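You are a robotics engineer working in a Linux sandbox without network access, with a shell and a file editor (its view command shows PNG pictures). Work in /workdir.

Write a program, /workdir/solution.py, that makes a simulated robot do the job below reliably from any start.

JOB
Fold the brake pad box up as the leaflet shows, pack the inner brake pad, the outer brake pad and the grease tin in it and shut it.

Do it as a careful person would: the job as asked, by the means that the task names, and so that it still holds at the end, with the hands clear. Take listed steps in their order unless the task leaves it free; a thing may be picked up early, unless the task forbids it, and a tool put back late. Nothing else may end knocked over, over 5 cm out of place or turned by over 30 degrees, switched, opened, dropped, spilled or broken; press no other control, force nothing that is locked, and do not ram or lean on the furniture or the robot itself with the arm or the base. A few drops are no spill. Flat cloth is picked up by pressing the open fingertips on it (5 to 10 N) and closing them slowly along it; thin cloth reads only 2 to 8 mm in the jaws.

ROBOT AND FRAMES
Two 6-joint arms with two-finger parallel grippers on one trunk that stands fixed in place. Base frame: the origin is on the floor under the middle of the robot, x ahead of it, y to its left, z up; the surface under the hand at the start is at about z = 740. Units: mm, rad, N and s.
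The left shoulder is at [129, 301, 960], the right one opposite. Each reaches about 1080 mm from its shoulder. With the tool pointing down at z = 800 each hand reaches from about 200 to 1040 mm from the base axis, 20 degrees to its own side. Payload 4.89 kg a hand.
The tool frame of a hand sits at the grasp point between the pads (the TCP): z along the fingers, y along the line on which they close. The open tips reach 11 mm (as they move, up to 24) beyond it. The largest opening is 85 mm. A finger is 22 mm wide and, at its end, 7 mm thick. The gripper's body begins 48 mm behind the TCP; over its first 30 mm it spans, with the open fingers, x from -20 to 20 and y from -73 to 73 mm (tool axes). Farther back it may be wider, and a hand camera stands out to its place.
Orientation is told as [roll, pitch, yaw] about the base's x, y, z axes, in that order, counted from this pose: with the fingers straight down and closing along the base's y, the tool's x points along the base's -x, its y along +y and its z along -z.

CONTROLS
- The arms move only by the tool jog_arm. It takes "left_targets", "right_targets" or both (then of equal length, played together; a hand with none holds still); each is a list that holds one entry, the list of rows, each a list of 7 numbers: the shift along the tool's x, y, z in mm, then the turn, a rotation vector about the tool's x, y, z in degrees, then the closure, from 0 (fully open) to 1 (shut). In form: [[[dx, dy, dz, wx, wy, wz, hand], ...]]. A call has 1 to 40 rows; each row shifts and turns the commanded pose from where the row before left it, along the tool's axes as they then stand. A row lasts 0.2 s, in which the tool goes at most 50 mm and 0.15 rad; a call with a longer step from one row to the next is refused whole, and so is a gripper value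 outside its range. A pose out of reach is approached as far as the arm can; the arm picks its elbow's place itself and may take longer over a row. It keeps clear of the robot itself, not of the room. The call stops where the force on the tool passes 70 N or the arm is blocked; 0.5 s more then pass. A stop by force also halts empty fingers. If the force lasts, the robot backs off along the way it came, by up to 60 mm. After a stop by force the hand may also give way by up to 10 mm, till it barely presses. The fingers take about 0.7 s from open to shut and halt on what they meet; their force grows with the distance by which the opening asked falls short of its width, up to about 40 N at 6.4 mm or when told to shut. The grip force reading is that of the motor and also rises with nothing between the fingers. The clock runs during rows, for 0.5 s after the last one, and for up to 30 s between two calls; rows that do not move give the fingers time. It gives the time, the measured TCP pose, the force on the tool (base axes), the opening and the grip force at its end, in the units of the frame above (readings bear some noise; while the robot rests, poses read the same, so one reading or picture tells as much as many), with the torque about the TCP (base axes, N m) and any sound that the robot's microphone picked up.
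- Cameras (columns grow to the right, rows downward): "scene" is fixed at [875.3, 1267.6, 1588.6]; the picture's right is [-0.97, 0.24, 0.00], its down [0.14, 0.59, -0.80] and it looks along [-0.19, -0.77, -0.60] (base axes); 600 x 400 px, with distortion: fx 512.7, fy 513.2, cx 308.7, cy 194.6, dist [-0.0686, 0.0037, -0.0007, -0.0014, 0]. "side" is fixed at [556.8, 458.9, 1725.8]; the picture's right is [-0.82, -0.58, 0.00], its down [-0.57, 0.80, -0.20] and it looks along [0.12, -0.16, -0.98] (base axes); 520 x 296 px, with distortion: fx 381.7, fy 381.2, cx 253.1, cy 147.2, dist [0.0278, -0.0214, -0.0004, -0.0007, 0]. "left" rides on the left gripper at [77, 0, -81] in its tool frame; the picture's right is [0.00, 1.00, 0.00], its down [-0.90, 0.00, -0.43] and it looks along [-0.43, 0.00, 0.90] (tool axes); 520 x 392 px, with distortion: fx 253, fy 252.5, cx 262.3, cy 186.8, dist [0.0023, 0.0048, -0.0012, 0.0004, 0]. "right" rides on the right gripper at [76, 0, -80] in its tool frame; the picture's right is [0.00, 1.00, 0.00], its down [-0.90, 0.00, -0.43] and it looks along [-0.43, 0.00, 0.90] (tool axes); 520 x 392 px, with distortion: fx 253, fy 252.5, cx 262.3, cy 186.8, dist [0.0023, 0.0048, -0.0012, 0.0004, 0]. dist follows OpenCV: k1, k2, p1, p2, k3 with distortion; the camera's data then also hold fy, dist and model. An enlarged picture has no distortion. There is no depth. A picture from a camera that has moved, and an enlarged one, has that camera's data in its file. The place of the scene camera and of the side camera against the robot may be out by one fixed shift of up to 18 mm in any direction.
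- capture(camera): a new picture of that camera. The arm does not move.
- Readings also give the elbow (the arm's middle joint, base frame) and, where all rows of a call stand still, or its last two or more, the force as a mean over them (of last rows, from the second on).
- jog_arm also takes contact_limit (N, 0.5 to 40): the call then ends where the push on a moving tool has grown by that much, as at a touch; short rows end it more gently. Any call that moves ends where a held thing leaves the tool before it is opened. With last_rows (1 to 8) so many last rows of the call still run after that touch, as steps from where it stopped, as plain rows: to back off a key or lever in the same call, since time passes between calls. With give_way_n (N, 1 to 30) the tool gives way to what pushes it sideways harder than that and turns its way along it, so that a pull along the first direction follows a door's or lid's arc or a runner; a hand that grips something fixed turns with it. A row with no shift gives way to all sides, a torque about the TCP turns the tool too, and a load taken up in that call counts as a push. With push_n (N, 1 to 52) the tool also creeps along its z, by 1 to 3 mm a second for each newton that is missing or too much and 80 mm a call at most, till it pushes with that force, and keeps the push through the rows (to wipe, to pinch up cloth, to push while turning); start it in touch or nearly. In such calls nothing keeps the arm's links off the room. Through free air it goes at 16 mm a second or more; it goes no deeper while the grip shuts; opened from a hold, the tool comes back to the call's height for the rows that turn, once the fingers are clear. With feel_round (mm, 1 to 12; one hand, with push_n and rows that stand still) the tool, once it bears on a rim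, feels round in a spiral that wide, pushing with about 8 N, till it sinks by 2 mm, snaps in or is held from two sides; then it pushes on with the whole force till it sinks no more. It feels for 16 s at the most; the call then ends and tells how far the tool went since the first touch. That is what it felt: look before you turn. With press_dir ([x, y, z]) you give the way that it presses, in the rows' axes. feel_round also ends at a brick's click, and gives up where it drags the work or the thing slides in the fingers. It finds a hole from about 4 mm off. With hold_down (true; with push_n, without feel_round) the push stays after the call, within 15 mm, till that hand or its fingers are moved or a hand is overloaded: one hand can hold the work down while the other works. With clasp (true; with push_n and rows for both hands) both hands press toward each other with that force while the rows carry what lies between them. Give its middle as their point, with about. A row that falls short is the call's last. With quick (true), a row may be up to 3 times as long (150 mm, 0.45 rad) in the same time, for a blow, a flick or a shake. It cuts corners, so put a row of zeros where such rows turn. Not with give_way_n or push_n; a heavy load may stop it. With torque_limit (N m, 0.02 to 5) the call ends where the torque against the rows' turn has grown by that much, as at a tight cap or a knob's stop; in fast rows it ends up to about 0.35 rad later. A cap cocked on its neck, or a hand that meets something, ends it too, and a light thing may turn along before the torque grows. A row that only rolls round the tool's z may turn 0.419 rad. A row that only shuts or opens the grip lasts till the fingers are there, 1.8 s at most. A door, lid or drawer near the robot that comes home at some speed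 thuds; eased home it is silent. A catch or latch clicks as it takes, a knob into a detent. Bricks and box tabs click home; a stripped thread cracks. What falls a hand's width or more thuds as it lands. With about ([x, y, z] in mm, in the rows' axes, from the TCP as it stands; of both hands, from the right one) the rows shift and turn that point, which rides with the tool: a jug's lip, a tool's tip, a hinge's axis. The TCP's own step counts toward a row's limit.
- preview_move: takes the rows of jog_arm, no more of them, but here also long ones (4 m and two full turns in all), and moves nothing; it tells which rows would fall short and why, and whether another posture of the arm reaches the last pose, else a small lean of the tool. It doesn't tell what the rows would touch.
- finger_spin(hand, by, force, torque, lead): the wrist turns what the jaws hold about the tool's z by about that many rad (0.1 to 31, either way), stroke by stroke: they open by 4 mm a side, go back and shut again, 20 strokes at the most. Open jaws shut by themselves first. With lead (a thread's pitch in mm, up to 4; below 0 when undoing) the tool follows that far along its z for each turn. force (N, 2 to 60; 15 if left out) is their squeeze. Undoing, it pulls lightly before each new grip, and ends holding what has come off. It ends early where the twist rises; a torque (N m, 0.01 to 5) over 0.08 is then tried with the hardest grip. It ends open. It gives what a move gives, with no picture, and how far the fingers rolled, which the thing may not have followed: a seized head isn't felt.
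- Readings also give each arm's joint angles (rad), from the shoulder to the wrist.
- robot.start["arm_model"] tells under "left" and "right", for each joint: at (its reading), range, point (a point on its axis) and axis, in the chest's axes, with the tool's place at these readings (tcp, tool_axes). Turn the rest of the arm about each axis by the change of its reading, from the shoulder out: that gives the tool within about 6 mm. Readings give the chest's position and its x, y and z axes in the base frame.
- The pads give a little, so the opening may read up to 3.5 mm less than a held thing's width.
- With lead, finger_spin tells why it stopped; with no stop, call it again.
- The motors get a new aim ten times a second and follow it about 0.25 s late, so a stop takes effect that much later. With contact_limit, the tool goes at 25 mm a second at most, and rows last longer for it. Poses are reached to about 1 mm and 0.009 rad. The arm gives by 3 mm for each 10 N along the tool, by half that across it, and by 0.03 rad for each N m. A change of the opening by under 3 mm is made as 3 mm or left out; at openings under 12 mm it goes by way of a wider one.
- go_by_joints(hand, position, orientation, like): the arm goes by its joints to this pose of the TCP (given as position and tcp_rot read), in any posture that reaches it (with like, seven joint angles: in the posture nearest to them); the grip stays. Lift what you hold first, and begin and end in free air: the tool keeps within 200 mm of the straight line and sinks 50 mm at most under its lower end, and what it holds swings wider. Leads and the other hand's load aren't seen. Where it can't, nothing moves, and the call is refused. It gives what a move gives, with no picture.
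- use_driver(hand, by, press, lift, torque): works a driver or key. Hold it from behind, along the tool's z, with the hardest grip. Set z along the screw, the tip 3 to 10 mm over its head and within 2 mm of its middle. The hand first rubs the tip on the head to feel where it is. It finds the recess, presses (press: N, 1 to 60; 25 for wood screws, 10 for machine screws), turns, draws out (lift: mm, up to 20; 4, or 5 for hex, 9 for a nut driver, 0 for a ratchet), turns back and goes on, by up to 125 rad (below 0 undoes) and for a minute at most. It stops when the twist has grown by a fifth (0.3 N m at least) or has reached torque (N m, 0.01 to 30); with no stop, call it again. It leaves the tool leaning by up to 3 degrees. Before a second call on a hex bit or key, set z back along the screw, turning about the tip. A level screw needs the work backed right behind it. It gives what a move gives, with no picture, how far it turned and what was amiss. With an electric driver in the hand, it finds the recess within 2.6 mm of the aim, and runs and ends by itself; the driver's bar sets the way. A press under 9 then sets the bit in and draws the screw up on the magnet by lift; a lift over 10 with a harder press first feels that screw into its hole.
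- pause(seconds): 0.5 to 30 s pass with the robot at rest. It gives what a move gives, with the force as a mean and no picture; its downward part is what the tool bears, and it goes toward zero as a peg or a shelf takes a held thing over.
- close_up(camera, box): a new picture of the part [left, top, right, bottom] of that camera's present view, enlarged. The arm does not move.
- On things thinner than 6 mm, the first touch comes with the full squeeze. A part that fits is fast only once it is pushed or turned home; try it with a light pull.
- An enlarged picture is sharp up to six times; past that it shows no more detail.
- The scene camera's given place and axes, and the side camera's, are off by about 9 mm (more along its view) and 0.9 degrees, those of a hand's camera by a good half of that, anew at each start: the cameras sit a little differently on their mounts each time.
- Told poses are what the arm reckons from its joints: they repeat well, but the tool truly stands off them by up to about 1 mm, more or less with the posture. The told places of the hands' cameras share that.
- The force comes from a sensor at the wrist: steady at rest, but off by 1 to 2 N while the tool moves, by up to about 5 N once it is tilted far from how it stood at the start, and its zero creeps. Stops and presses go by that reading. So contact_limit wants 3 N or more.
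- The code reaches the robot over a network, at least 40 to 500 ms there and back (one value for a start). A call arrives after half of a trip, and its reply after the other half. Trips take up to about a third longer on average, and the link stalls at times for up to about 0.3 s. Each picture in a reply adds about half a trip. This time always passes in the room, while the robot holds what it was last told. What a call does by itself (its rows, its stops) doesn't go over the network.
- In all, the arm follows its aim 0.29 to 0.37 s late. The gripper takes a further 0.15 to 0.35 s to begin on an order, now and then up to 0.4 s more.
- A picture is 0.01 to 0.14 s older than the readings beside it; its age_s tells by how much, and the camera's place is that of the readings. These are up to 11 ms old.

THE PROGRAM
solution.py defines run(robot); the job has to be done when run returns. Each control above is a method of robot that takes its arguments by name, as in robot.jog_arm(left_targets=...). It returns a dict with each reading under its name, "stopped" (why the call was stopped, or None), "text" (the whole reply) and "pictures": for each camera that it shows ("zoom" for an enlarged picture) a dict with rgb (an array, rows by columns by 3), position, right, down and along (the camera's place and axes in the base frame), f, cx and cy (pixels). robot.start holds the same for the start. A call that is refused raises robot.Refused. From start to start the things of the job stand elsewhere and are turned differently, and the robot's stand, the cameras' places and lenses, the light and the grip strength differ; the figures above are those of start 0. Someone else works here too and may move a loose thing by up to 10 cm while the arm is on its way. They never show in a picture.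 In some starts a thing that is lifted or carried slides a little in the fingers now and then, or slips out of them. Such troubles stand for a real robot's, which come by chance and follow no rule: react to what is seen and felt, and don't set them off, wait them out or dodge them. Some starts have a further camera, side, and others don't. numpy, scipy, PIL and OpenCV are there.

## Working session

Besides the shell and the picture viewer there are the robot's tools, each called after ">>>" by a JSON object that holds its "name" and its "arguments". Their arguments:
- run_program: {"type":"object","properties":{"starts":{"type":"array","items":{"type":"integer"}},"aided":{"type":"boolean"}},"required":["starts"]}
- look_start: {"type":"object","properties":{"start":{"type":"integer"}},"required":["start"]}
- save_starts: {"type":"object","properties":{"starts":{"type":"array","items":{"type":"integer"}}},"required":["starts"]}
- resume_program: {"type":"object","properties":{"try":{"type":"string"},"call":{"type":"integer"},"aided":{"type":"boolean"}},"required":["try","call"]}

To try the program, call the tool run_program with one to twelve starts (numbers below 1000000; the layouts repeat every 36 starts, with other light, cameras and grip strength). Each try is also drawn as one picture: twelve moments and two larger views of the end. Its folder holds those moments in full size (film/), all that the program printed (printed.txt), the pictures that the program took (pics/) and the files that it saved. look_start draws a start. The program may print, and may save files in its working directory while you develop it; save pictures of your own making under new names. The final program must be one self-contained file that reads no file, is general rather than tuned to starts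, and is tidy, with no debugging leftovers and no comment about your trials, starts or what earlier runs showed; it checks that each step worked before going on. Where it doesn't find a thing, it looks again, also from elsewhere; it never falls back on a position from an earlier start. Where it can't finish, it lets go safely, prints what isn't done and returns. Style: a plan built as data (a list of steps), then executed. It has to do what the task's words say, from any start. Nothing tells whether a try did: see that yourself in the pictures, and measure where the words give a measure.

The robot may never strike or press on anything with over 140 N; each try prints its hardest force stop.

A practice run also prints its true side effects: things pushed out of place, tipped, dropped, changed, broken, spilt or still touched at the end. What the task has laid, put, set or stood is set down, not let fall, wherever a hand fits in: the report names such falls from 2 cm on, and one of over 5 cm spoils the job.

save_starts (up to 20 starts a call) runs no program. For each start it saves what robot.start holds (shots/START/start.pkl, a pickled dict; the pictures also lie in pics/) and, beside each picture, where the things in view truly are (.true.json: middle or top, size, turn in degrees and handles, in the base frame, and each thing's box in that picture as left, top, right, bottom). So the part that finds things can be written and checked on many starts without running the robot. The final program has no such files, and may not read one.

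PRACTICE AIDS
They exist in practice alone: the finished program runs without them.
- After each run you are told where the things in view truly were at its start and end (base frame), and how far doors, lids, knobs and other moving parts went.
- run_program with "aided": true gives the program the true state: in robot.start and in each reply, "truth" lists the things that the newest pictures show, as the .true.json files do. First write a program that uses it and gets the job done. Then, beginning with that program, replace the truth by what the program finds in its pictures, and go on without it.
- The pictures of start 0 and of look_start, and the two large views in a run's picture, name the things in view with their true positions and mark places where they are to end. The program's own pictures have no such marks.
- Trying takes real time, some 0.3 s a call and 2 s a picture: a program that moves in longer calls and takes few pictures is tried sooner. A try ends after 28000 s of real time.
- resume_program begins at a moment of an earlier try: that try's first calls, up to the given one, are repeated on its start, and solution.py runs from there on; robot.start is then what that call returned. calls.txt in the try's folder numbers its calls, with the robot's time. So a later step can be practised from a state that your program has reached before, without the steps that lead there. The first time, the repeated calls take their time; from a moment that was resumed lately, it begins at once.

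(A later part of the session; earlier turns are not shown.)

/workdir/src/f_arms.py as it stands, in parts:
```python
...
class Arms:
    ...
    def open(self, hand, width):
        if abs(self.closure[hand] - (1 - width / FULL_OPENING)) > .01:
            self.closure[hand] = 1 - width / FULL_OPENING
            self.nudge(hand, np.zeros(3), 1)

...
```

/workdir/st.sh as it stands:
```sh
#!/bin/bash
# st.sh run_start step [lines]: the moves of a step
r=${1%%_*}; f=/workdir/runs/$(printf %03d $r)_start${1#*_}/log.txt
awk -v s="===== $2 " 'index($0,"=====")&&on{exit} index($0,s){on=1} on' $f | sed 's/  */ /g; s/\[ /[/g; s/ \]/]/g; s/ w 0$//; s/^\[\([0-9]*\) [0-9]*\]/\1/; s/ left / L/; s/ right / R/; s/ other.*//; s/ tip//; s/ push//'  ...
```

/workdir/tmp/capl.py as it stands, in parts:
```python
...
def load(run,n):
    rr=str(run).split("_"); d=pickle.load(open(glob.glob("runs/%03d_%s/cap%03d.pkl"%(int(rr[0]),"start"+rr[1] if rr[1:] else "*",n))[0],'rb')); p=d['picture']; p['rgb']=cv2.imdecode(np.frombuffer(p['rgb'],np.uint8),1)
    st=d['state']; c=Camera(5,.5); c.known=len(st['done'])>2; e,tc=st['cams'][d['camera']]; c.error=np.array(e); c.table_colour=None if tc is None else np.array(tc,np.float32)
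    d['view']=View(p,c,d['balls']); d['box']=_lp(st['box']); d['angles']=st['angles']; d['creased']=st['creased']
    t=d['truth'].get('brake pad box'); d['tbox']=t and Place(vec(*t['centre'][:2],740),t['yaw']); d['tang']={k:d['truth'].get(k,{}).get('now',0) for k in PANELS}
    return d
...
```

```bash
cd /workdir; ./st.sh 62_0 7 45; echo; ./st.sh 62_2 7 45
```

```text
229 ===== 7 fold up the front wall and roll it over the ears
230 R14 [-14. 29. 64.9] aim [-14.2 30.2 65.4] [-0.2 1.4 0.9]
231 R3 [-14.9 30.4 66.2] aim [-14.2 30.2 65.4] [-0.7 1.1 0.8]
232 R7 [-15. 30.3 16.1] aim [-14.2 30.2 15.4] [1. -0.3 0.5]
233 R2 [-14.9 30.4 8.1] aim [-14.2 30.2 7.4] [0.8 -0.2 -1.5]
234 R3 [-15.2 30.2 6.9] aim [-14.2 30.2 -1.6] [2.4 -2.7 -15.6]
236 see share 0.97 moved 1.1 box [607.6 221.8] 103.1 err [-0.4 -0.6] 0.1 | ls=93/91 lfe=89/88 lbe=89/89 rs=94/92 rfe=88/86 rbe=88/88
237 L36 [0.6 -180.5 56.8] aim [0. -181. 57.] [-1. -0.3 -0.1]
238 L3 [0.2 -181.1 57.1] aim [0. -181. 57.] [-1.2 0.1 -0.6]
239 L6 [-0. -181.1 11.8] aim [0. -181. 12.] [0.9 -0.6 0.8]
240 R5 [-15.5 29.5 6.5] aim [-18.4 33. -20.8] [-2.1 -0.7 -48.1]
241 R1 [-15.4 29.5 6.6] aim [-17.7 30.9 -17.9] [-1.8 -2.9 -43.8]
242 R1 [-15.4 29.5 6.6] aim [-17.2 30.3 -18.2] [0.9 -5.2 -44.4]
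243 L5 [0.2 -180.4 -0.3] aim [0.2 -180.2 -2.3] [0.1 -0.8 -2.9]
244 L6 [-0.1 -175.2 -0.1] aim [0.4 -173.5 -4.6] [0.4 2.6 -7.6]
245 L4 [-0.2 -175.1 0.1] aim [-0.8 -167.1 -5.5] [-1.5 19.2 -5.8]
246 L1 [-0.2 -175. 0.] aim [-0.1 -168.4 -4.2] [-0.6 16.7 -4.]
247 L11 [0.3 -173.3 13.9] aim [0.5 -168.1 11.8] [0.6 12.8 -0.8]
248 L22 [0.6 -183.9 36.8] aim [0.7 -184.4 36.3] [0.2 -0.8 0.3]
251 L85 [-1.2 -31. 4.3] aim [-0. -32. 4.] [0.5 -2.6 -1.3]
252 R3 [-15.4 29.5 6.6] aim [-16.2 37.2 -23.4] [1.8 10.4 -49.7]
253 SOUND heard: click, click
253 L39 [0.1 -55.4 9.3] aim [2.4 -63.4 5.3] [-0.5 -27.2 -15.5]
255 L6 [-0.9 -48.8 9.] aim [-0. -48. 9.] [0.1 0.1 0.7]
256 R5 [-15.2 28.7 6.6] aim [-16.2 28.8 -8.6] [1.1 -5.2 -27.7]
257 R1 [-15.3 28.7 6.6] aim [-16.3 31.3 -11.] [-0.7 3.2 -29.3]
258 R1 [-15.2 28.7 6.5] aim [-16.4 30.1 -10.9] [-0. -2.7 -30.6]
259 L20 [-0.5 -67.7 45.1] aim [1.1 -65.8 33.4] [-1.8 0.2 -23.5]
261 L8 [-1.4 -69.7 62.4] aim [-0. -70. 62.] [-0.2 -1.1 1.9]
263 R5 [-15.2 27.5 7.2] aim [-14.5 26.5 5.8] [1.2 -1.6 -4.1]
264 R5 [-15.6 27. 65.7] aim [-14.5 26.5 65.8] [1.1 0.2 0.8]
266 see share 1.00 moved 2.9 box [610.2 221.9] 102.9 err [-1.3 -0.9] -0.1 | fw=89/89? wt=90/91 iw=90/88 ls=93/91 lfe=89/90 lbe=89/89 rs=94/91 rfe=88/9

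180 ===== 7 fold up the front wall and roll it over the ears
181 R10 [33.6 33.1 65.1] aim [33.3 33.3 64.5] [-0.3 -0. 1.1]
182 R3 [33.5 33.1 63.9] aim [33.3 33.3 64.5] [0.2 0.1 0.8]
183 R7 [33.8 32.8 14.] aim [33.3 33.3 14.5] [0.5 0.6 -0.7]
184 R2 [33.7 33. 8.2] aim [33.3 33.3 6.5] [0.6 -1.2 -5.4]
185 R2 [33.8 33. 8.] aim [33.3 33.3 0.2] [3.1 -3.5 -15.9]
187 see share 0.96 moved 0.9 box [655.1 151.6] 100.9 err [-0.6 -1.] -0.1 | ls=92/90 lfe=90/88 lbe=93/89 rs=93/92 rfe=87/86 rbe=87/87
188 L36 [-0.5 -180. 55.7] aim [-0. -181. 57.] [0. -0.5 0.1]
189 L3 [0.2 -181.1 57.1] aim [-0. -181. 57.] [0.2 -0.6 0.]
190 L6 [1. -180.9 12.5] aim [-0. -181. 12.] [0.1 0.4 -0.1]
191 R5 [34. 33.2 7.7] aim [28.6 37.3 -18.5] [-3. 2.2 -46.6]
192 R1 [34.1 33.1 7.7] aim [29.4 34.4 -16.] [0.3 -6.6 -45.7]
193 L5 [1.1 -179.9 -0.1] aim [0.2 -180.2 -2.5] [-0. 0.8 -2.6]
194 L1 [1. -180. -0.2] aim [0.2 -180.2 -3.4] [-1.7 -1.2 -4.8]
195 L7 [0.5 -175.1 -0.2] aim [0.5 -173.5 -5.9] [-0.1 3.5 -8.9]
196 L4 [0.5 -175.1 0.] aim [-1.2 -167.1 -6.6] [0.5 22.2 -6.1]
197 L1 [0.4 -174.9 0.] aim [-1.1 -169.7 -4.3] [-1.5 13.6 -2.4]
198 L1 [0.4 -174.9 0.] aim [-0.6 -168.1 -6.] [1.2 19.3 -4.8]
199 L1 [0.3 -174.8 0.] aim [-1. -169.1 -5.] [-2. 16.7 -3.4]
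200 L11 [0.2 -173.4 13.8] aim [-0.2 -168.7 10.8] [1.9 13.2 -1.5]
201 L22 [0.7 -183.5 37.1] aim [0.2 -185. 35.7] [-0.5 0.1 0.2]
204 L85 [-0.6 -30.6 5.5] aim [-0. -31.8 4.] [-0.7 -2.4 -1.]
205 R2 [34.3 33. 7.8] aim [31. 41. -20.] [1.2 9.8 -50.1]
206 L40 [2. -50.5 19.1] aim [3.2 -63. 4.4] [-5.9 -42.6 -36.3]
208 L6 [0.1 -47.5 10.8] aim [-0. -47.8 9.] [0.1 -1.6 -2.1]
209 R5 [33.9 30.3 7.8] aim [30.9 31. -4.7] [-2.7 -2.5 -25.5]
210 R1 [33.8 30.3 7.9] aim [32. 33.1 -7.7] [3.2 0.9 -30.5]
211 R1 [33.9 30.2 7.8] aim [30.4 32.3 -7.6] [-0.2 -2.2 -30.8]
212 L20 [1.7 -65.2 33.5] aim [1.4 -65.6 32.2] [-0.2 0.2 -0.4]
213 L3 [1.2 -65.1 21.8] aim [1.4 -65.6 20.4] [-0.4 0.2 -0.1]
214 L3 [1.5 -65.5 9.8] aim [1.4 -65.6 8.4] [-0.2 0.9 0.5]
215 L4 [1.2 -65.4 2.7] aim [1.4 -65.6 -3.9] [0.3 -2.8 -11.2]
216 TROUBLE the fold doesn't go home ['run', 'carry_out', 'carry_out', '<lambda>', 'crease', 'perform']
217 L9 [1.3 -64.8 86.4] aim [1.2 -65.4 85.] [-0.1 0.2 0.2]
218 R11 [34. 29.8 84.6] aim [33.9 30. 85.] [-1. -0.4 -0.9]
221 see share 0.96 moved 8.0 box [659.4 153.6] 102.5 err [-0.5 -0.3] -0.5 | fw=63/41? wt=53/54? iw=3/38 ls=92/90 lfe=90/88 lbe=93/89 rs=93/91 rfe=87/8
222 R8 [24.3 36.7 61.9] aim [24.3 35.7 62.5] [-0.7 0.8 -1.]
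223 R3 [23.8 35.7 61.9] aim [24.3 35.7 62.5] [-0.4 0.4 -1.5]
224 R7 [23.7 35.5 12.5] aim [24.3 35.7 12.5] [-0.4 0.2 0.1]
225 R2 [23.9 35.7 5.1] aim [24.3 35.7 4.5] [-0. -0.2 -0.1]
226 R3 [23.8 35.6 3.4] aim [24.3 35.7 -5.4] [2. -3.7 -15.6]
228 see share 0.95 moved 1.3 box [660.5 153.3] 102.4 err [-1. -1.3] -0.6 | fw=63/41 wt=53/54 iw=3/38 ls=92/90 lfe=90/88 lbe=93/89 rs=93/91 rfe=87/87 r
229 L36 [-0.4 -183.9 76.5] aim [-0. -183. 75.] [-0.3 0.3 -0.4]
230 L3 [0.2 -182.6 75.2] aim [-0. -183. 75.] [-0.3 0.2 -0.1]
231 L6 [0.1 -182.5 30.9] aim [-0. -183. 30.] [0. 0.1 -0.3]
```

```bash
cd /workdir; W=170 ./st.sh 62_2 7 62 46; echo; W=170 ./st.sh 62_3 7 14 22; python - <<'E'
import pickle
d=pickle.load(open('shots/0/start.pkl','rb')); print([k for k in d])
E
grep -i -m3 "click" runs/062_start0/calls.txt | cut -c1-400
```

```text
234 L84 [0. -32.2 4.5] aim [0. -32. 4.] [0.1 -0. -0.5]
235 R7 [24.3 36.2 3.3] aim [23.3 47.2 -29.] [-2.2 16.9 -53.7]
236 R2 [24.2 36.4 3.3] aim [24. 43.6 -23.9] [0.1 8.7 -46.5]
237 L40 [3.6 -62.5 5.7] aim [3.4 -63.3 4.1] [0.4 0.2 -0.7]
239 L6 [-0. -47.4 10.5] aim [0. -48. 9.] [-0.1 0.1 0.1]
240 R4 [24.4 37. 3.3] aim [24.1 37.7 -11.9] [0.4 -4.9 -27.1]
241 R1 [24.4 36.9 3.3] aim [24.2 40.2 -14.7] [2.2 1.3 -29.5]
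242 R1 [24.4 36.9 3.3] aim [23. 39.6 -15.] [-0.4 0.2 -31.2]
243 L20 [1.8 -65.4 33.8] aim [1.4 -66. 32.1] [-0. 0.3 0.1]
244 L4 [1.6 -65.9 20.9] aim [1.4 -66. 19.9] [0.6 0.3 -0.1]
245 L4 [1.6 -65.9 9.5] aim [1.4 -66. 7.9] [0.2 0.1 0.]
246 L4 [2. -68.2 2.8] aim [1.4 -66. -4.2] [-2.4 2.8 -10.5]
247 TROUBLE the fold doesn't go home ['run', 'carry_out', 'carry_out', '<lambda>', 'crease', 'perform']
248 L9 [3.2 -68. 86.3] aim [1.9 -68.2 85.] [-0.5 0.5 0.4]
249 R12 [24.4 37.3 84.8] aim [24.4 36.9 85.] [0.4 -0.5 0.4]
252 see share 0.99 moved 2.1 box [658.5 153.4] 102.5 err [-0.5 0.6] -0.5 | fw=17/19? wt=53/51? iw=36/36 ls=92/90 lfe=90/88 lbe=93/88 rs=93/91 rfe=87/86? rbe=87/87
253 R8 [24.8 35.1 63.] aim [24.3 35.7 62.5] [-0.7 0.2 0.4]
254 R3 [23.7 36.2 62.9] aim [24.3 35.7 62.5] [-0.8 0.3 0.4]
255 R7 [24. 35.9 12.5] aim [24.3 35.7 12.5] [0.5 -0.9 0.1]
256 R2 [23.7 36.3 4.8] aim [24.3 35.7 4.5] [0.3 0. -1.2]
257 R3 [23.6 36. 3.6] aim [24.3 35.7 -4.6] [2.4 -3.7 -14.5]
259 see share 0.99 moved 1.3 box [659.7 153.4] 102.4 err [-0.8 -0.5] -0.6 | fw=17/19 wt=53/51 iw=36/36 ls=92/90 lfe=90/88 lbe=93/88 rs=93/91 rfe=87/86 rbe=87/87
260 L36 [0.6 -184.8 76.3] aim [0. -183. 75.] [-0.1 -0.4 0.]
261 L3 [0.3 -183.1 74.9] aim [0. -183. 75.] [0.1 -0.3 0.3]
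262 L6 [-0.2 -182.8 30.] aim [0. -183. 30.] [-0.4 -0.1 -0.3]
265 L84 [-0.1 -33.1 3.8] aim [-0. -32. 4.] [0.4 0.3 -0.5]
266 R7 [24.2 36.6 3.2] aim [22.9 47.4 -28.8] [-1.3 16.1 -54.]
267 R2 [24.1 36.8 3.2] aim [23.2 44. -23.7] [-1.8 10.5 -46.1]
268 L40 [3.6 -63.1 4.9] aim [3.4 -63.3 4.1] [0. 0.5 -0.3]
270 L6 [0.2 -48.7 9.5] aim [0. -48. 9.] [-0.3 0.2 0.3]
271 R4 [24.3 37.6 3.1] aim [23.9 37.8 -11.3] [1.2 -5. -27.5]
272 R1 [24.4 37.5 3.1] aim [23.8 40.2 -13.9] [0.2 -0. -29.7]
273 L20 [1.9 -66.1 32.1] aim [1.4 -66. 32.1] [0. 0.6 -0.4]
274 L3 [1.7 -66.7 19.8] aim [1.4 -66. 20.2] [0.4 0.7 -0.2]
275 L3 [1.3 -66.1 8.5] aim [1.4 -66. 8.2] [-0.3 0.4 -0.1]
276 L3 [2. -68. 2.6] aim [1.4 -66. -3.7] [-0.8 -0. -13.5]
277 TROUBLE the fold doesn't go home ['run', 'carry_out', 'carry_out', '<lambda>', 'crease', 'perform']
278 L9 [2.6 -68.7 85.1] aim [2. -68. 85.] [0.2 0.1 0.]
279 R12 [23.6 37.8 84.7] aim [24.3 37.6 85.] [0.4 -0.1 0.1]
282 see share 0.99 moved 1.2 box [658.6 153.] 102.5 err [-1.1 -0.3] -0.5 | fw=17/18? wt=55/56? iw=43/39 ls=92/90 lfe=90/88 lbe=93/88 rs=93/90 rfe=87/86? rbe=87/87
283 R8 [24.1 36.6 62.2] aim [24.3 35.7 62.5] [0.1 -0.4 -0.4]
284 R3 [24.3 35.4 62.4] aim [24.3 35.7 62.5] [1. -0.4 0.1]
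285 R7 [24.3 35.2 12.] aim [24.3 35.7 12.5] [-0.7 0.6 0.2]
286 R2 [24.3 35.3 4.8] aim [24.3 35.7 4.5] [-1.2 0.7 -1.1]
287 R3 [24.3 35.2 3.6] aim [24.3 35.7 -4.7] [1.1 -3.1 -16.6]
289 see share 0.98 moved 0.9 box [659.3 153.2] 102.4 err [-1.1 -1.1] -0.6 | fw=17/18 wt=55/56 iw=43/39 ls=92/90 lfe=90/88 lbe=93/88 rs=93/90 rfe=87/86 rbe=87/87
290 L36 [0.2 -184.4 75.7] aim [0. -183. 75.] [0.1 0.1 -0.3]
291 L3 [-0.2 -182.5 75.2] aim [0. -183. 75.] [-0.2 0.7 -0.4]
292 L6 [0.2 -183.7 29.7] aim [0. -183. 30.] [0.3 -0.6 0.3]
295 L84 [-0. -32.2 4.4] aim [-0. -32. 4.] [0.4 -0.3 0.2]
296 R7 [24.4 35.6 3.4] aim [23.4 46.7 -27.3] [-3. 16.8 -51.]
297 R2 [24.4 35.8 3.3] aim [24.3 43.6 -23.9] [-0.4 8.7 -47.1]
298 L40 [2.7 -63.7 4.1] aim [3.4 -63.3 4.1] [0.5 -0. -0.2]
300 L6 [-1.1 -48.8 8.8] aim [-0. -48. 9.] [0.4 0.1 0.3]
301 R4 [24.5 36.4 3.3] aim [24.7 37.6 -11.1] [2.1 -6.2 -27.]
302 R2 [24.5 36.3 3.4] aim [24.2 40.5 -14.3] [-0.6 2.3 -29.7]
303 R1 [24.4 36.4 3.2] aim [24.2 39.6 -14.1] [-1. 0.4 -30.3]
304 L20 [0.8 -66.3 32.4] aim [1.4 -66. 32.1] [0.4 -0.1 0.2]
305 L4 [0.8 -66.5 19.] aim [1.4 -66. 19.9] [0.2 -0.1 -0.1]
306 L4 [0.8 -66.2 7.8] aim [1.4 -66. 7.8] [0.1 -0. 0.2]
307 L4 [0.5 -68.1 2.8] aim [1.4 -66. -4.3] [-0.9 -1.4 -15.7]
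308 TROUBLE the fold doesn't go home ['run', 'carry_out', 'carry_out', '<lambda>', 'crease', 'perform']

181 L3 [4.1 27.3 6.1] aim [0.1 31.1 -16.5] [-2.3 11.3 -46.4]
182 L1 [4.1 27.4 6.1] aim [0.6 30.5 -16.9] [1.5 11.6 -48.5]
183 R38 [-0.7 -52.8 19.4] aim [-2.1 -68.6 -1.2] [1.9 -38. -31.8]
185 R8 [0.6 -49. 10.7] aim [0. -49.5 9.] [0.4 -2. -0.9]
186 L4 [4.4 24. 6.1] aim [2.8 21.6 -7.4] [3.6 -3.5 -28.]
187 L1 [4.4 24. 6.2] aim [1.3 23.1 -9.] [-0. 0.5 -31.1]
188 R19 [-2.5 -73.9 36.9] aim [-3.4 -73.7 35.3] [0. -0.3 -0.7]
189 R3 [-2.6 -74.2 25.4] aim [-3.4 -73.7 23.8] [-0.7 -0.9 -1.8]
190 R3 [-2.4 -74. 14.7] aim [-3.4 -73.7 12.8] [-0.2 -0.5 -2.3]
191 R3 [-2.3 -73.7 5.2] aim [-3.4 -73.7 2.1] [-1.2 -0.6 -4.9]
192 TROUBLE the fold doesn't go home ['run', 'carry_out', 'carry_out', '<lambda>', 'crease', 'perform']
193 R8 [-1.6 -73.8 86.5] aim [-2.2 -73.7 85.] [-0. 0.3 0.4]
194 L11 [3.5 23.5 85.] aim [4.3 24.1 85.] [0.2 -0.9 0.]
197 see share 0.87 moved 4.8 box [695.7 -6.5] 337.7 err [-0.5 0.3] -0.3 | fw=67/38 wt=33/51 iw=1/40 ls=96/91 lfe=89/87 lbe=90/87 rs=95/91 rfe=90/87 rbe=88/85
['stopped', 'text', 't', 'left_position', 'left_tcp_rot', 'left_contact_force', 'left_ft_torque', 'left_grip_width', 'left_grasp_force', 'left_joint angles', 'left_elbow', 'right_position', 'right_tcp_rot', 'right_contact_force', 'right_ft_torque', 'right_grip_width', 'right_grasp_force', 'right_joint angles', 'right_elbow', 'chest position', 'chest axes', 'pictures', 'arm_model']
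```

```bash
cd /workdir; grep -h SOUND runs/0[45-6]*/log.txt | sed 's/^\[[0-9 ]*\] //' | sort | uniq -c; cat tmp/sub.py; cat tmp/dry.py | head -80
```

```text
      5 SOUND heard: click, click
def sub(p,*pairs):
    p='/workdir/src/'+[f for f in __import__('os').listdir('/workdir/src') if f.startswith(p+'_')][0]
    s=open(p).read()
    for a,b in zip(pairs[::2],pairs[1::2]):
        if '...' in a and a.count('<...>'):
            x,y=a.split('<...>'); assert s.count(x)==1,(p,x,s.count(x)); i=s.index(x); k=s.index(y,i+len(x)) if y else len(s); s=s[:i]+b+s[k:]
        else:
            assert s.count(a)==1,(p,a,s.count(a)); s=s.replace(a,b)
    open(p,'w').write(s)
import pickle,sys,time,traceback
sys.path.insert(0,'tmp'); from lay import L
np.set_printoptions(suppress=True,precision=0)
S={**pickle.load(open('tmp/scene0.pkl','rb')),**pickle.load(open('tmp/scene1.pkl','rb'))}
class Fake:
    class Refused(Exception): pass
    def __init__(s,st):
        s.start=st; s.r=dict(st,stopped=None); s.t=0; s.calls=0
        s.p={h:(np.array(st[h+'_position']),Rotation.from_euler('xyz',st[h+'_tcp_rot']).as_matrix()@TOOL_DOWN) for h in HANDS}
    def jog_arm(s,contact_limit=None,**kw):
        s.calls+=1; s.t+=.8
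        for k,rows in kw.items():
            h=k[:-8]; p,R=s.p[h]; assert len(rows[0])<=40
            for r in rows[0]:
                r=np.array(r); assert np.linalg.norm(r[:3])<=50 and np.linalg.norm(r[3:6])<8.59,r
                p,R=p+R@r[:3],R@spin(r[3:6]); s.t+=max(.2,np.linalg.norm(r[:3])/25*bool(contact_limit))/len(kw)
            s.p[h]=p,R; s.r[h+'_position']=list(p); s.r[h+'_tcp_rot']=Rotation.from_matrix(R@TOOL_DOWN).as_euler('xyz')
            s.r[h+'_grip_width']=max(45,85.2*(1-r[6]))
        return s.r
    def pause(s,seconds): s.t+=seconds; return s.r
class V:
    def __init__(s,p): s.position=p
class Dry(Job):
    def capture(s,h): s.pics+=1; t,R=s.arms.pose(h); return V(t+R@CAMERA_AT)
    def see_box(s,v,g=()): return 0
    def survey(s):
        b,tb,_,lf=S[s.n]; s.room.box,s.room.table,s.room.leaflet=Place(*b),Place(*tb),Place(*lf)
        for n in SOLIDS: s.room.things[n]=Place(vec(*L[s.n][n]['centre'][:2],740),L[s.n][n]['yaw'])
    def look_at_thing(s,name):
        m=s.room.things[name].origin; s.pics+=2; s.go_look(HANDS,m+raised([66*heading(t)[:2] for t in range(0,360,45)],0),220)
    def press_on(s,hand,pose,force):
        s.approach(hand,(pose[0]+6*Z,pose[1]),above=50); s.pressing.add(hand); s.arms.nudge(hand,-6*Z,4)
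    def slide(s,c,places,f):
        s.log.append(f"{'box' if f==15 else 'pad' if f==9 else 'tin'}{''.join(h[0] for h in c)}:{np.linalg.norm(places[-1].origin-places[0].origin):.0f}/{places[-1].yaw-places[0].yaw:.0f}"); Job.slide(s,c,places,f)
Arms.settle=lambda *a,**k: np.zeros(3)
Press=lambda *a: Dwell(a[3])
fit_outline=lambda views,place,angles,**k: Sighting(place,angles,1)
sight_thing=lambda v,s,p:(p,1)
ims=[]; ts=clearing; KO=np.zeros((1,3))
def clearing(room,name,keep_off):
    global KO; KO=keep_off; w=ts(room,name,keep_off); j.log.append(f'{name[0]}>{w[0][0]}{np.linalg.norm(w[1][0]-w[2][0]):.0f}'); return w
def draw(j):
    r=j.room; im=np.full((450,450,3),255,'u1'); px=lambda P:np.stack([(P[...,0]-150)/2.6,450-(P[...,1]+500)/2.6],-1).round().astype('i4')
    for p in px(KO): cv2.circle(im,tuple(map(int,p)),1,(200,220,255))
    cv2.polylines(im,[px(r.table.to_base(raised(TABLE_HALF*np.array([(-1,-1),(1,-1),(1,1),(-1,1)]),0))),px(r.leaflet.to_base(LEAFLET_CORNERS[[0,2,5,3]]))],True,(255,0,0))
    for p in px(r.card()): cv2.circle(im,tuple(map(int,p)),1,(0,100,200))
    for p in px(r.loose()): cv2.circle(im,tuple(map(int,p)),9,0)
    cv2.putText(im,str(j.n),(5,20),0,.6,0); ims.append(im); cv2.imwrite('tmp/a.png',np.hstack(ims))
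for n in ([int(a) for a in sys.argv[2:]] or range(int(sys.argv[1]),36,2)):
    r=Fake(pickle.load(open(f'shots/{n}/start.pkl','rb'))); j=Dry(r); j.n=n; j.log=[]; j.pics=0; t0=time.time()
    for step in PLAN:
        try: j.survey() if step is PLAN[0] else step.do(j)
        except Trouble as e:
            j.log.append(f'FAIL {step.name}: {e} @{[f.name for f in traceback.extract_tb(e.__traceback__)][1:]}'); draw(j); break
        j.done.append(step.name)
        if step is PLAN[1]: j.log.append(f"at {j.room.box.origin[:2]} {j.room.box.yaw:.0f} m{min(c.best(j.room,j.room.box)[0] for c in j.choosers()):.0f}")
    print(n,*j.log,f'| {r.t:.0f}s {r.calls}c {j.pics}p cpu {time.time()-t0:.0f}',flush=True)
```

```bash
cd /workdir; W=200 ./st.sh 62_1 16 42; echo; W=200 ./st.sh 62_0 16 30
```

```text
455 ===== 16 shut the lid and tuck in its flap
458 see share 0.94 moved 0.7 box [606.6 199.9] 124.6 err [-1.5 1.6] -0.4 | fw=90/89 wt=90/89 iw=90/90 bw=28/32 lid=25/18 flap=61/58 ls=93/91 lfe=88/90 lbe=87/88 lw=96/93 rs=95/90? rfe=89/90? rbe=90/86
461 L6 [-0.3 -128.7 60.6] aim [0. -128.9 60.3] [-0.1 -0.1 0.4]
462 R12 [0.5 207.5 70.3] aim [0. 206.8 70.] [1.1 -0.2 -0.2]
463 R3 [-0.2 206.2 70.3] aim [0. 206.8 70.] [1. -0.5 0.4]
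464 R3 [-0.5 206. 50.1] aim [0. 206.8 50.] [-0.6 0.3 -1.]
465 see share 0.97 moved 2.2 box [607. 202.] 124.5 err [-0. 0.] -0.5 | fw=90/89 wt=90/89 iw=90/90 bw=28/32 lid=25/18 flap=61/58 ls=93/91? lfe=88/90 lbe=87/88 lw=96/93 rs=95/90? rfe=89/90 rbe=90/86? rw
466 L9 [-0.3 -86.9 22.] aim [0. -86.9 21.2] [-0.1 0.2 -0.4]
467 TROUBLE stopped in row 29 (right hand): the force on the tool changed by as mu ['carry_out', 'carry_out', 'shut', 'go', 'play']
467 why ["stopped in row 29 (right hand): the force on the tool changed by as much as was asked; the commanded pose now lies on the row's line, as far along as the tool got"] gap [173.]
467 Lat [680.9 252.4 762.3] local [-0.3 -89.4 22.3] z [-0.35, -0.25, -0.9] roll [151.] slack [107.] [-2.6 -1.7 -0.1]
467 Rat [530.3 149.1 808.1] local [-0.1 93.2 68.1] z [0.34, 0.24, -0.91] roll [6.] slack [357.] [3.8 0.7 -1.7]
468 L7 [-0.3 -88.5 84.7] aim [-0.3 -89.4 85.] [-0.3 0.1 0.]
469 R3 [-0.2 90.4 85.4] aim [0. 91.7 85.] [0.1 -0.1 -0.1]
472 see share 0.85 moved 5.0 box [611.6 204.] 124.5 err [-0.9 -1.3] -0.5 | fw=90/89 wt=90/88 iw=90/91 bw=28/36 lid=25/-0 flap=61/58 ls=93/91? lfe=88/90? lbe=87/88? lw=96/93 rs=95/90 rfe=89/90 rbe=90/8
474 see share 0.96 moved 1.1 box [610.8 203.3] 124.6 err [-1. -0.3] -0.4 | fw=90/89 wt=90/88 iw=90/91 bw=28/36 lid=25/-0 flap=61/58 ls=93/91? lfe=88/90? lbe=87/88? lw=96/93 rs=95/90 rfe=89/90 rbe=90/8
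477 L6 [-0.3 -129. 60.7] aim [-0. -128.9 60.3] [0.1 0.1 -0.7]
478 R12 [1. 208.1 69.1] aim [-0. 206.8 70.] [-0.2 0.4 -0.7]
479 R3 [-0.2 206.5 70.3] aim [-0. 206.8 70.] [-0.2 0.3 -0.2]
480 R3 [-0.2 207. 50.1] aim [-0. 206.8 50.] [-0.4 -0.4 -0.6]
481 see share 0.98 moved 2.1 box [611.5 204.8] 124.3 err [0.4 -0.9] -0.7 | fw=90/89 wt=90/88 iw=90/91 bw=28/38 lid=25/1 flap=61/58 ls=93/91? lfe=88/90 lbe=87/88 lw=96/93 rs=95/90? rfe=89/90 rbe=90/86?
482 L9 [-0.2 -87.3 21.4] aim [-0. -86.9 21.2] [-0. 0.1 -1.2]
483 TROUBLE stopped in row 4 (right hand): the force on the tool changed by as muc ['carry_out', 'carry_out', 'shut', 'go', 'play']
483 why ["stopped in row 4 (right hand): the force on the tool changed by as much as was asked; the commanded pose now lies on the row's line, as far along as the tool got"] gap [204.]
483 Lat [685.2 254.6 762.] local [-0.5 -88.9 22.] z [-0.36, -0.25, -0.9] roll [151.] slack [106.] [-1.6 -1.6 -0.9]
483 Rat [456.3 97.6 784.1] local [-1.1 188.6 44.1] z [0.35, 0.24, -0.91] roll [7.] slack [269.] [0.4 -0.2 -0.7]
484 R5 [-1.1 188.5 84.6] aim [-1.1 188.6 85.] [-0.6 0.3 -0.1]
485 L7 [-0.9 -87.2 84.6] aim [-0.4 -88.7 85.] [-0.2 0. -1.1]
488 see share 0.87 moved 3.2 box [614. 205.2] 124.0 err [-0.4 -1.] 0.0 | fw=90/89 wt=90/88 iw=90/91 bw=28/37 lid=25/1 flap=61/58 ls=93/91? lfe=88/90? lbe=87/88? lw=96/93 rs=95/90 rfe=89/90 rbe=90/86 r
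490 see share 0.85 moved 0.2 box [614.2 205.2] 124.1 err [-0.5 -1.1] 0.1 | fw=90/89 wt=90/88 iw=90/91 bw=28/37 lid=25/1 flap=61/58 ls=93/91? lfe=88/90? lbe=87/88? lw=96/93 rs=95/90 rfe=89/90 rbe=90/86
493 L6 [0.2 -128.9 60.2] aim [0. -128.9 60.3] [-0.2 0.2 0.2]
494 R12 [-0.1 207.3 69.4] aim [-0. 206.8 70.] [0.1 -0.6 -0.5]
495 R3 [0. 206.5 70.6] aim [-0. 206.8 70.] [0.2 -0.2 -0.7]
496 R3 [-0.1 206.1 50.3] aim [-0. 206.8 50.] [-0.9 -0. 0.1]
497 see share 0.98 moved 2.0 box [614.1 206.4] 123.7 err [0.3 -0.4] -0.3 | fw=90/89 wt=90/88 iw=90/91 bw=28/38 lid=25/1 flap=61/58 ls=93/91? lfe=88/90 lbe=87/88 lw=96/93 rs=95/90? rfe=89/90 rbe=90/86?
498 L9 [-0.5 -87. 20.8] aim [0. -86.9 21.2] [-0.4 0.5 -0.4]
499 TROUBLE stopped in row 4 (right hand): the force on the tool changed by as muc ['carry_out', 'carry_out', 'shut', 'go', 'play']
499 why ["stopped in row 4 (right hand): the force on the tool changed by as much as was asked; the commanded pose now lies on the row's line, as far along as the tool got"] gap [202.]
499 Lat [687.6 254.7 761.] local [-0.6 -87.9 21.] z [-0.36, -0.25, -0.9] roll [151.] slack [104.] [-1.2 -1. -0.9]
499 Rat [459.3 101. 784.4] local [-1.8 187.3 44.4] z [0.36, 0.25, -0.9] roll [7.] slack [271.] [0.4 -1. -0.3]
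500 R5 [-1.7 187.7 84.2] aim [-1.8 187.3 85.] [-0.1 0.7 0.5]
501 L7 [-0.4 -87.5 85.9] aim [-0.7 -87.8 85.] [0.1 0.2 -0.3]

465 ===== 16 shut the lid and tuck in its flap
468 see share 0.96 moved 1.9 box [618.6 225.5] 102.2 err [-0.6 -0.5] 0.2 | fw=89/89 wt=90/91 iw=90/88 bw=24/32 lid=25/18 flap=58/56 ls=93/91 lfe=89/90 lbe=89/88 lw=91/90 rs=94/90? rfe=88/90? rbe=88/88
471 L6 [0.4 -129. 60.] aim [-0. -128.9 60.3] [-1. 1. 0.3]
472 R14 [0.5 215.2 71.8] aim [-0. 214.9 70.] [-0.4 -1. -1.2]
473 R3 [0.1 214.5 69.7] aim [-0. 214.9 70.] [-1. -0.1 -1.]
474 R3 [-0.4 214.4 49.4] aim [-0. 214.9 50.] [1. -0.6 -1.2]
475 see share 0.94 moved 2.1 box [619.9 224.8] 102.6 err [-1.6 -1.6] 0.6 | fw=89/89 wt=90/91 iw=90/88 bw=24/32 lid=25/18 flap=58/56 ls=93/91 lfe=89/90 lbe=89/88? lw=91/90 rs=94/90? rfe=88/90 rbe=88/88
476 L9 [0.4 -87. 20.7] aim [-0. -86.9 21.2] [-0.9 1. 1.2]
478 R53 [0.7 20.6 72.6] aim [-0. 21.1 70.9] [0.2 -2.2 -2.1]
479 L13 [0.8 -101.4 79.7] aim [0. -100.9 80.3] [-0.2 1.7 1.3]
480 R19 [1. 13.1 56.8] aim [-0. 13.4 53.9] [-0. -2.8 -3.9]
480 L19 [0.4 -100.4 49.8] aim [0. -100.9 50.3] [-0.7 1.4 0.9]
481 L6 [1.2 -140.7 67.7] aim [-0. -140.9 68.3] [-0.4 0.4 1.1]
482 R3 [0.6 9.3 47.4] aim [-0. 9.8 45.4] [-0.1 -1.4 -2.2]
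487 see share 0.98 moved 5.1 box [623.2 227.4] 102.1 err [0.1 -1.2] 0.1 | fw=89/89? wt=90/91 iw=90/88 bw=84/87 lid=93/94 flap=85/85 ls=93/91 lfe=89/90? lbe=89/89 lw=91/90 rs=94/90 rfe=88/90? rbe=88/89
488 END cpu 52
```

```bash
cd /workdir; sed -n 1,200p src/c_see.py
```

```text
# ---------------------------------------------------------------- pictures

def sample(image, uv):
    """Image values at pixel places of any shape; 0 off the picture."""
    flat = uv.reshape(-1, 2).astype(np.float32)
    rows = np.resize(flat, (len(flat) // 1024 + 1, 1024, 2))
    values = cv2.remap(image.astype(np.float32, copy=False), rows, None, cv2.INTER_LINEAR)
    return values.ravel()[:len(flat)].reshape(uv.shape[:-1])


class Camera:
    """What is learnt about one camera: how it sits on its mount (shift, turn), and its table colour."""

    def __init__(self, shift, turn):
        self.error, self.spread = np.zeros(6), np.repeat([shift, turn], 3)
        self.table_colour, self.known = None, False


class View:
    """A picture with its camera. warmth is 0 on the table, about 0.4 on greys and 0.75 on card."""

    def __init__(self, picture, camera, arms):
        self.picture, self.camera = picture, camera
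        self.told_axes = np.column_stack([picture['right'], picture['down'], picture['along']])
        self.seen = np.ones(picture['rgb'].shape[:2], np.float32)
        for balls in arms:
            self.hide(balls)
        log = np.log(cv2.GaussianBlur(picture['rgb'].astype(np.float32) + 4, (0, 0), .7))
        cool = cv2.blur(log[..., 0] - log[..., 2], (5, 5))
        shown = (self.seen > 0) & (log[..., 1] > np.percentile(log[..., 1], 75) - 1)
        colour = np.median(log[shown & (cool < np.percentile(cool[shown], 4) + .17)], 0)
        if camera.table_colour is None or colour[0] - colour[2] < camera.table_colour[0] - camera.table_colour[2] + .12:
            camera.table_colour = colour
        log -= camera.table_colour
        self.warmth = log[..., 0] - log[..., 2]
        self.green = log[..., 1] - (log[..., 0] + log[..., 2]) / 2
        self.light = log.mean(2)
        self.table = (self.warmth < .22) & (self.light > -1.3)

    @property
    def position(self):
        return self.picture['position'] + self.told_axes @ self.camera.error[:3]

    def local(self, points):
        return (points - self.position) @ (self.told_axes @ spin(self.camera.error[3:]))

    def hide(self, balls):
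        for ball, local, radius in zip(balls, self.local(balls), RADII):
            if local[2] > max(60, radius + 20) and np.hypot(*local[:2]) < 1.5 * local[2]:
                size = self.picture['f'] * (radius + 4) * np.linalg.norm(local) / local[2] ** 2
                cv2.circle(self.seen, tuple(int(u) for u in self.project(ball)), int(size), 0, -1)

    def project(self, points):
        """Pixel places of points; those behind or far beside the camera land off the picture."""
        p, local = self.picture, self.local(points)
        depth = np.maximum(local[..., 2], 1e-3)
        x, y = np.clip(local[..., 0] / depth, -4, 4), np.clip(local[..., 1] / depth, -4, 4)
        k1, k2, p1, p2, k3 = p['dist'] if p.get('dist') is not None else np.zeros(5)
        r2 = np.minimum(x * x + y * y, 2)
        gain = 1 + r2 * (k1 + r2 * (k2 + r2 * k3))
        x, y = x * gain + 2 * p1 * x * y + p2 * (r2 + 2 * x * x), y * gain + p1 * (r2 + 2 * y * y) + 2 * p2 * x * y
        return np.stack([p['f'] * x + p['cx'], p.get('fy', p['f']) * y + p['cy']], -1)

    def mask(self, slabs, grow=0):
        """The pixels that convex slabs cover, each given by its corners."""
        mask = np.zeros(self.seen.shape, np.uint8)
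        for corners in slabs:
            cv2.fillConvexPoly(mask, cv2.convexHull(np.round(self.project(corners) * 8).astype(np.int32)), 1, shift=3)
        return cv2.dilate(mask, np.ones((2 * grow + 1,) * 2, np.uint8)) if grow else mask

    def evidence(self, solid):
        """+1 where the picture has the solid's colour, -1 on what it may lie on, else 0."""
        card = (self.warmth > .57) & (self.warmth < .95) & (self.light > -1.4)
        if solid is BOX:
            return (card * 1. - self.table) * self.seen
        if solid is PAD:
            like = (self.warmth > .2) & (self.warmth < .57) & (self.light < -.15)
        else:
            like = (self.warmth > .9) | (self.warmth > .4) & (self.light > .25) & (self.green < .035)
        return np.where(like, 1., -1. * (card | self.table)) * self.seen

    def shadows(self, slabs, place):
        """The outlines that slabs cover on the level of a place, in its frame."""
        rays = [corners - self.position for corners in slabs]
        feet = [self.position + ray * (place.origin[2] - self.position[2]) / ray[:, 2:] for ray in rays]
        return [cv2.convexHull(place.to_local(points)[:, :2].astype(np.float32))[:, 0] for points in feet]


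def match_shape(layers, outlines, height, middle, half, cell, yaws, count=1, ring=30):
    """The places near middle where flat outlines best cover evidence, as (place, score up to 1).

    layers are pairs of a view and an image that is +1 on the thing and -1 around it.
    """
    n = round((max(np.linalg.norm(outline, axis=1).max() for outline in outlines) + ring) / cell) + 1
    steps = cell * np.arange(-(half // cell) - n, half // cell + n + 1)
    grid = middle + raised(np.stack(np.meshgrid(steps, steps), -1), 0)
    found = np.clip(sum(sample(image, view.project(grid + height * Z)) for view, image in layers), -1, 1)
    brush = cv2.getStructuringElement(cv2.MORPH_ELLIPSE, (2 * round(ring / cell) + 1,) * 2)
    scores = []
    for yaw in yaws:
        shape = np.zeros((2 * n + 1,) * 2, np.uint8)
        for outline in outlines:
            corners = Place(np.zeros(3), yaw).to_base(raised(outline, 0))[:, :2] / cell + n
            cv2.fillPoly(shape, [np.round(corners * 16).astype(np.int32)], 1, shift=4)
        around = cv2.dilate(shape, brush) - shape
        template = (shape / shape.sum() - around / around.sum()).astype(np.float32) / 2
        scores.append(cv2.matchTemplate(found, template, cv2.TM_CCORR))
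    which, best, matches = np.argmax(scores, 0), np.max(scores, 0), []
    for _ in range(count):
        _, score, _, (col, row) = cv2.minMaxLoc(best)
        matches.append((Place(grid[row + n, col + n], float(yaws[which[row, col]])), score))
        cv2.circle(best, (col, row), round(42 / cell), -1, -1)
    return matches


def outline_edges(view, place, angles, reach):
    """Where the box's outline against the table lies in the view, up to reach pixels off.

    Gives which rim points were found, on which face, with their normals and pixel places,
    and how many should have been found.
    """
    uv = view.project(np.concatenate(placed(RIMS, place, angles)))
    along = uv[:, 2] - uv[:, 0]
    normal = along[:, ::-1] * (1, -1) / (np.linalg.norm(along, axis=1, keepdims=True) + 1e-9)
    index, normal = np.tile(np.arange(len(uv)), 2), np.concatenate([normal, -normal])
    face = np.argmax((uv[index, :2] * normal[:, None]).sum(-1), 1)
    steps = np.arange(-reach - 3, reach + 3.1, .5)
    lines = uv[index, face][:, None] + steps[:, None] * normal[:, None]
    covered = sample(view.mask(placed(BOX, place, angles)), lines[:, (steps >= 2) & (steps <= 4)])
    keep = (covered.max(1) < .5) & (sample(view.seen, lines[:, abs(steps) <= 3]).min(1) > .99)
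    keep &= np.tile(np.linalg.norm(along, axis=1) > .3 * np.median(np.linalg.norm(along, axis=1)), 2)
    index, face, normal, lines = index[keep], face[keep], normal[keep], lines[keep]
    warmth, rows = sample(view.warmth, lines), np.arange(len(lines))
    table = sample(view.table * view.seen, lines) > .5
    due = table[:, 2 * reach + 12] | (sample(view.evidence(BOX), lines[:, 2 * reach + 12]) > .5)
    drop = (warmth[:, 4:-8] - warmth[:, 8:-4]) * (warmth[:, :-12] > .55) * table[:, 12:]
    at = np.argmax(drop, 1)
    window = warmth[rows[:, None], at[:, None] + np.arange(13)]
    share = (window - window[:, -1:]) / np.maximum(window[:, :1] - window[:, -1:], .1)
    pixels = lines[rows, at] + normal * (np.clip(share, 0, 1).sum(1, keepdims=True) - .5) / 2
    found = drop[rows, at] > .14
    return index[found], face[found], normal[found], pixels[found], (due | found).sum()


Sighting = namedtuple('Sighting', 'place angles share')


def fit_outline(views, place, angles, loose=(), cameras=(), reaches=(12, 5, 3)):
    """Fit the place, the loose creases and the cameras' errors to the outline in the views."""
    sure = cameras or views[0].camera.known
    spread = np.concatenate([[60, 60, 30, .05 if sure else 4], np.full(len(loose), 4.)]
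                            + [camera.spread / 2 for camera in cameras])
    x = np.concatenate([np.zeros(4 + len(loose))] + [camera.error for camera in cameras])

    def state(x):
        for i, camera in enumerate(cameras):
            camera.error = x[4 + len(loose) + 6 * i:][:6]
        return (Place(place.origin + x[[0, 1, 3]], place.yaw + x[2]),
                {**angles, **{name: angles[name] + d for name, d in zip(loose, x[4:])}})

    def misfit(x):
        points = np.concatenate(placed(RIMS, *state(x)))
        return np.concatenate([((view.project(points[index, face]) - pixels) * normal).sum(1)
                               for view, (index, face, normal, pixels, _) in zip(views, edges)] + [x / spread])

    for reach in reaches:
        edges = [outline_edges(view, *state(x), reach) for view in views]
        x = least_squares(misfit, x, loss='soft_l1', f_scale=reach / 8, x_scale=spread, ftol=1e-4, max_nfev=15).x
    close = abs(misfit(x)[:-len(x)]) < 1.5
    return Sighting(place.moved(*x[:3]), state(x)[1], close.sum() / max(sum(edge[-1] for edge in edges), 60))


def guess_angles(view, place, expected, names):
    """Angles of these creases at which the box best covers what looks like card; unseen ones stay as expected."""
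    evidence, angles, brush = view.evidence(BOX), dict(expected), np.ones((5, 5), np.uint8)
    table = cv2.erode((evidence < 0).astype(np.uint8), brush)
    doubt = (view.picture['f'] / np.linalg.norm(view.position - place.origin)) ** 2

    def score(name, angle):
        covered = view.mask(placed(BOX, place, {**angles, name: angle}))
        return (np.sum((evidence > 0) & (cv2.dilate(covered, brush) > 0)) - np.sum((table & covered) > 0)
                - doubt * (abs(angle - expected[name]) + 60 * (angle != expected[name])))
    for name in names:
        tried = range(-60 if 'ear' in name else 0, 121, 10)
        angles[name] = max([expected[name], *tried], key=lambda angle: score(name, angle))
    return angles


def sight_box(view, place, guesses, loose=(), unsure=()):
    """The box near this place, starting from each guess of its crease angles.

    The loose creases may be a few degrees off these, the unsure ones anywhere.
    """
    def places(angles):
        yield place
        outlines = view.shadows(placed(BOX, place, angles), place)
        yield match_shape([(view, view.evidence(BOX))], outlines, 0, place.origin, 140, 4,
                          place.yaw + np.arange(-45, 46, 3))[0][0]
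```

```bash
cd /workdir; sed -n 200,304p src/c_see.py; cat tmp/capl.py
```

```text
                          place.yaw + np.arange(-45, 46, 3))[0][0]
    best = Sighting(place, guesses[0], 0)
    for angles in guesses:
        for start in places(angles):
            rough = fit_outline([view], start, angles, reaches=(12, 5)).place
            found = fit_outline([view], rough, guess_angles(view, rough, angles, unsure), loose, reaches=(7, 4, 3))
            best = max(best, found, key=lambda sighting: sighting.share)
            if best.share > .85:
                return best
    return best


def find_blank(views):
    return match_shape([(view, view.evidence(BOX) - .5 * view.seen * (view.warmth < .55)) for view in views],
                       [panel.outline for panel in PANELS.values()], CARD, vec(700, 100, TABLE_Z), 560, 8,
                       range(0, 360, 4))[0]


TABLE_HALF = vec(465, 352)


def find_table(views, blank):
    layers = [(view, np.where(view.table & (view.light > -.7), 1., -.5) * view.seen
               * (1 - view.mask(placed(BOX, blank, FLAT), 2))) for view in views]
    outline = TABLE_HALF * np.array([(-1, -1), (1, -1), (1, 1), (-1, 1)])
    rough = match_shape(layers, [outline], 0, blank.origin, 400, 12, range(0, 180, 3), ring=48)[0][0]
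    return match_shape(layers, [outline], 0, rough.origin, 40, 4, rough.yaw + np.arange(-3, 3.1, .5))[0]


LEAFLET_HALF, LEAFLET_HEIGHT, LEAFLET_RIDGE, LEAFLET_DEPTH = 210, 265, 134, 193
LEAFLET_CORNERS = np.array([(x, y, z) for x in (-LEAFLET_HALF, LEAFLET_HALF)
                            for y, z in ((0, 0), (LEAFLET_RIDGE, LEAFLET_HEIGHT), (LEAFLET_DEPTH, 0))], float)


def find_leaflet(view, table):
    """The standing leaflet, a bright grey-white sheet; its frame has y from its foot to the back."""
    white = np.where((view.warmth > .2) & (view.warmth < .6), np.clip(view.light, -.2, 1), -.2)
    slope, tall = unit(vec(0, LEAFLET_RIDGE, LEAFLET_HEIGHT)), np.hypot(LEAFLET_RIDGE, LEAFLET_HEIGHT)
    points, along = rim(both_halves([(LEAFLET_HALF, 0), (LEAFLET_HALF, tall)]), 45)
    inward = along[:, ::-1] * (-1, 1)

    def scores(places, band, blur):
        image = cv2.GaussianBlur((white * view.seen).astype(np.float32), (0, 0), blur)
        weight = cv2.GaussianBlur(view.seen, (0, 0), blur)
        local = np.stack([(points + k * band * inward) @ np.array([X, slope]) for k in (1, -1)])
        uv = view.project(np.array([place.to_base(local) for place in places]))
        seen = sample(weight, uv)
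        value = sample(image, uv) / np.maximum(seen, .3)
        return (np.clip(value[:, 0] - value[:, 1], -.3, .3) * (seen.min(1) > .3)).mean(1)

    places = [Place(table.to_base(vec(x, y, 0)), table.yaw + turn)
              for x, y in itertools.product(*[np.arange(-half, half, 25) for half in TABLE_HALF])
              for turn in (0, 90, 180, 270)]
    places = [place for place in places if place.to_local(view.position)[1] < 0]
    best = places[np.argmax(scores(places, 28, 4))]
    for step, band, blur in ((10, 16, 2.5), (4, 9, 1.2)):
        places = [best.moved(i * step, j * step, k * step / 4) for i, j, k in itertools.product(range(-3, 4), repeat=3)]
        found = scores(places, band, blur)
        best = places[np.argmax(found)]
    return best, found.max()


def spot_things(view, solid, middle, half, ignored):
    """Rough places of pads or tins within half of middle; ignored are slabs that hold none."""
    evidence = view.evidence(solid) * (1 - view.mask(ignored, 2))
    outlines = [corners[:len(corners) // 2, :2] for corners in solid.values()]
    matches = match_shape([(view, evidence)], outlines, THING_HEIGHT * .6, middle, half, 3,
                          range(0, 180, 10) if solid is PAD else [0], count=4, ring=18)
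    return [place for place, score in matches if score > .58]


def sight_thing(view, solid, place):
    """The exact place of a pad or tin that is within about 15 mm of this one, and its score."""
    layers = [(view, view.evidence(solid))]
    for half, turns in ((18, np.arange(-16, 17, 4)), (4, np.arange(-4, 4.1, 1))):
        outlines = view.shadows(placed(solid, place), place)
        place, score = match_shape(layers, outlines, 0, place.origin, half, 1,
                                   place.yaw + (turns if solid is PAD else np.zeros(1)), ring=7)[0]
    return place, score


def inked(image):
    """The lettering in an image, cropped to its extent and brought to one size and contrast."""
    word = cv2.morphologyEx((image > .45).astype(np.uint8), cv2.MORPH_CLOSE, np.ones((5, 15), np.uint8))
    stats = cv2.connectedComponentsWithStats(word)[2][1:]
    if not len(stats):
        return np.zeros((16, 80))
    x, y, width, height, _ = stats[np.argmax(stats[:, 4])]
    ink = cv2.GaussianBlur(cv2.resize(image[y:y + height, x:x + width].astype(np.float32), (80, 16)), (0, 0), 1.2)
    return (ink - ink.mean()) / (ink.std() + 1e-6)


def read_label(view, place):
    """Which pad this is, by the word on its lining, and by how much that word fits better."""
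    grid = raised(np.stack(np.meshgrid(np.arange(-38, 38, .25), np.arange(15, -15, -.25)), -1), THING_HEIGHT)
    face = sample(view.picture['rgb'].mean(2), view.project(place.to_base(grid)))
    ground = np.median(face)
    ink = inked((face - ground) / max(np.percentile(face, 99) - ground, 1))
    fits = {}
    for name in (INNER, OUTER):
        letters = [cv2.putText(np.zeros((70, 70), np.uint8), letter, (8, 58), cv2.FONT_HERSHEY_SIMPLEX, 2, 1, 9)
                   for letter in name[:5].upper()]
        word = inked(np.hstack([np.pad(letter[:, letter.any(0)], ((0, 0), (3, 3))) for letter in letters]))
        fits[name] = max((ink * word).mean(), (ink[::-1, ::-1] * word).mean())
    return max(fits, key=fits.get), abs(fits[INNER] - fits[OUTER])
import pickle,sys,glob,time
np.set_printoptions(suppress=True,precision=1,linewidth=200)
def _lp(p): return None if p is None else Place(np.array(p[0]), p[1])
def load(run,n):
    rr=str(run).split("_"); d=pickle.load(open(glob.glob("runs/%03d_%s/cap%03d.pkl"%(int(rr[0]),"start"+rr[1] if rr[1:] else "*",n))[0],'rb')); p=d['picture']; p['rgb']=cv2.imdecode(np.frombuffer(p['rgb'],np.uint8),1)
    st=d['state']; c=Camera(5,.5); c.known=len(st['done'])>2; e,tc=st['cams'][d['camera']]; c.error=np.array(e); c.table_colour=None if tc is None else np.array(tc,np.float32)
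    d['view']=View(p,c,d['balls']); d['box']=_lp(st['box']); d['angles']=st['angles']; d['creased']=st['creased']
    t=d['truth'].get('brake pad box'); d['tbox']=t and Place(vec(*t['centre'][:2],740),t['yaw']); d['tang']={k:d['truth'].get(k,{}).get('now',0) for k in PANELS}
    return d
def overlay(v,place,angles,scale=1):
    im=cv2.resize(v.picture['rgb'][...,::-1].copy(),None,fx=scale,fy=scale,interpolation=cv2.INTER_CUBIC)
    if place is not None:
      for s in placed(BOX,place,angles):
        cv2.polylines(im,[np.round(((v.project(s[len(s)//2:])+.5)*scale-.5)*8).astype('i4')],True,(0,0,255),1,cv2.LINE_AA,3)
    return im
def classes(v):
    im=np.zeros(v.seen.shape+(3,),'u1'); e=v.evidence(BOX); im[e>0]=(0,160,255); im[e<0]=(200,80,0); im[v.seen==0]=(0,90,0); return im
def sheet(ims,cols,name='tmp/a.png'):
    h,w=max(i.shape[0] for i in ims),max(i.shape[1] for i in ims); ims=[np.pad(i,((0,h-i.shape[0]),(0,w-i.shape[1]),(0,0))) for i in ims]
    ims+= [ims[0]*0]*(-len(ims)%cols); cv2.imwrite(name,np.vstack([np.hstack(ims[i:i+cols]) for i in range(0,len(ims),cols)]))
```

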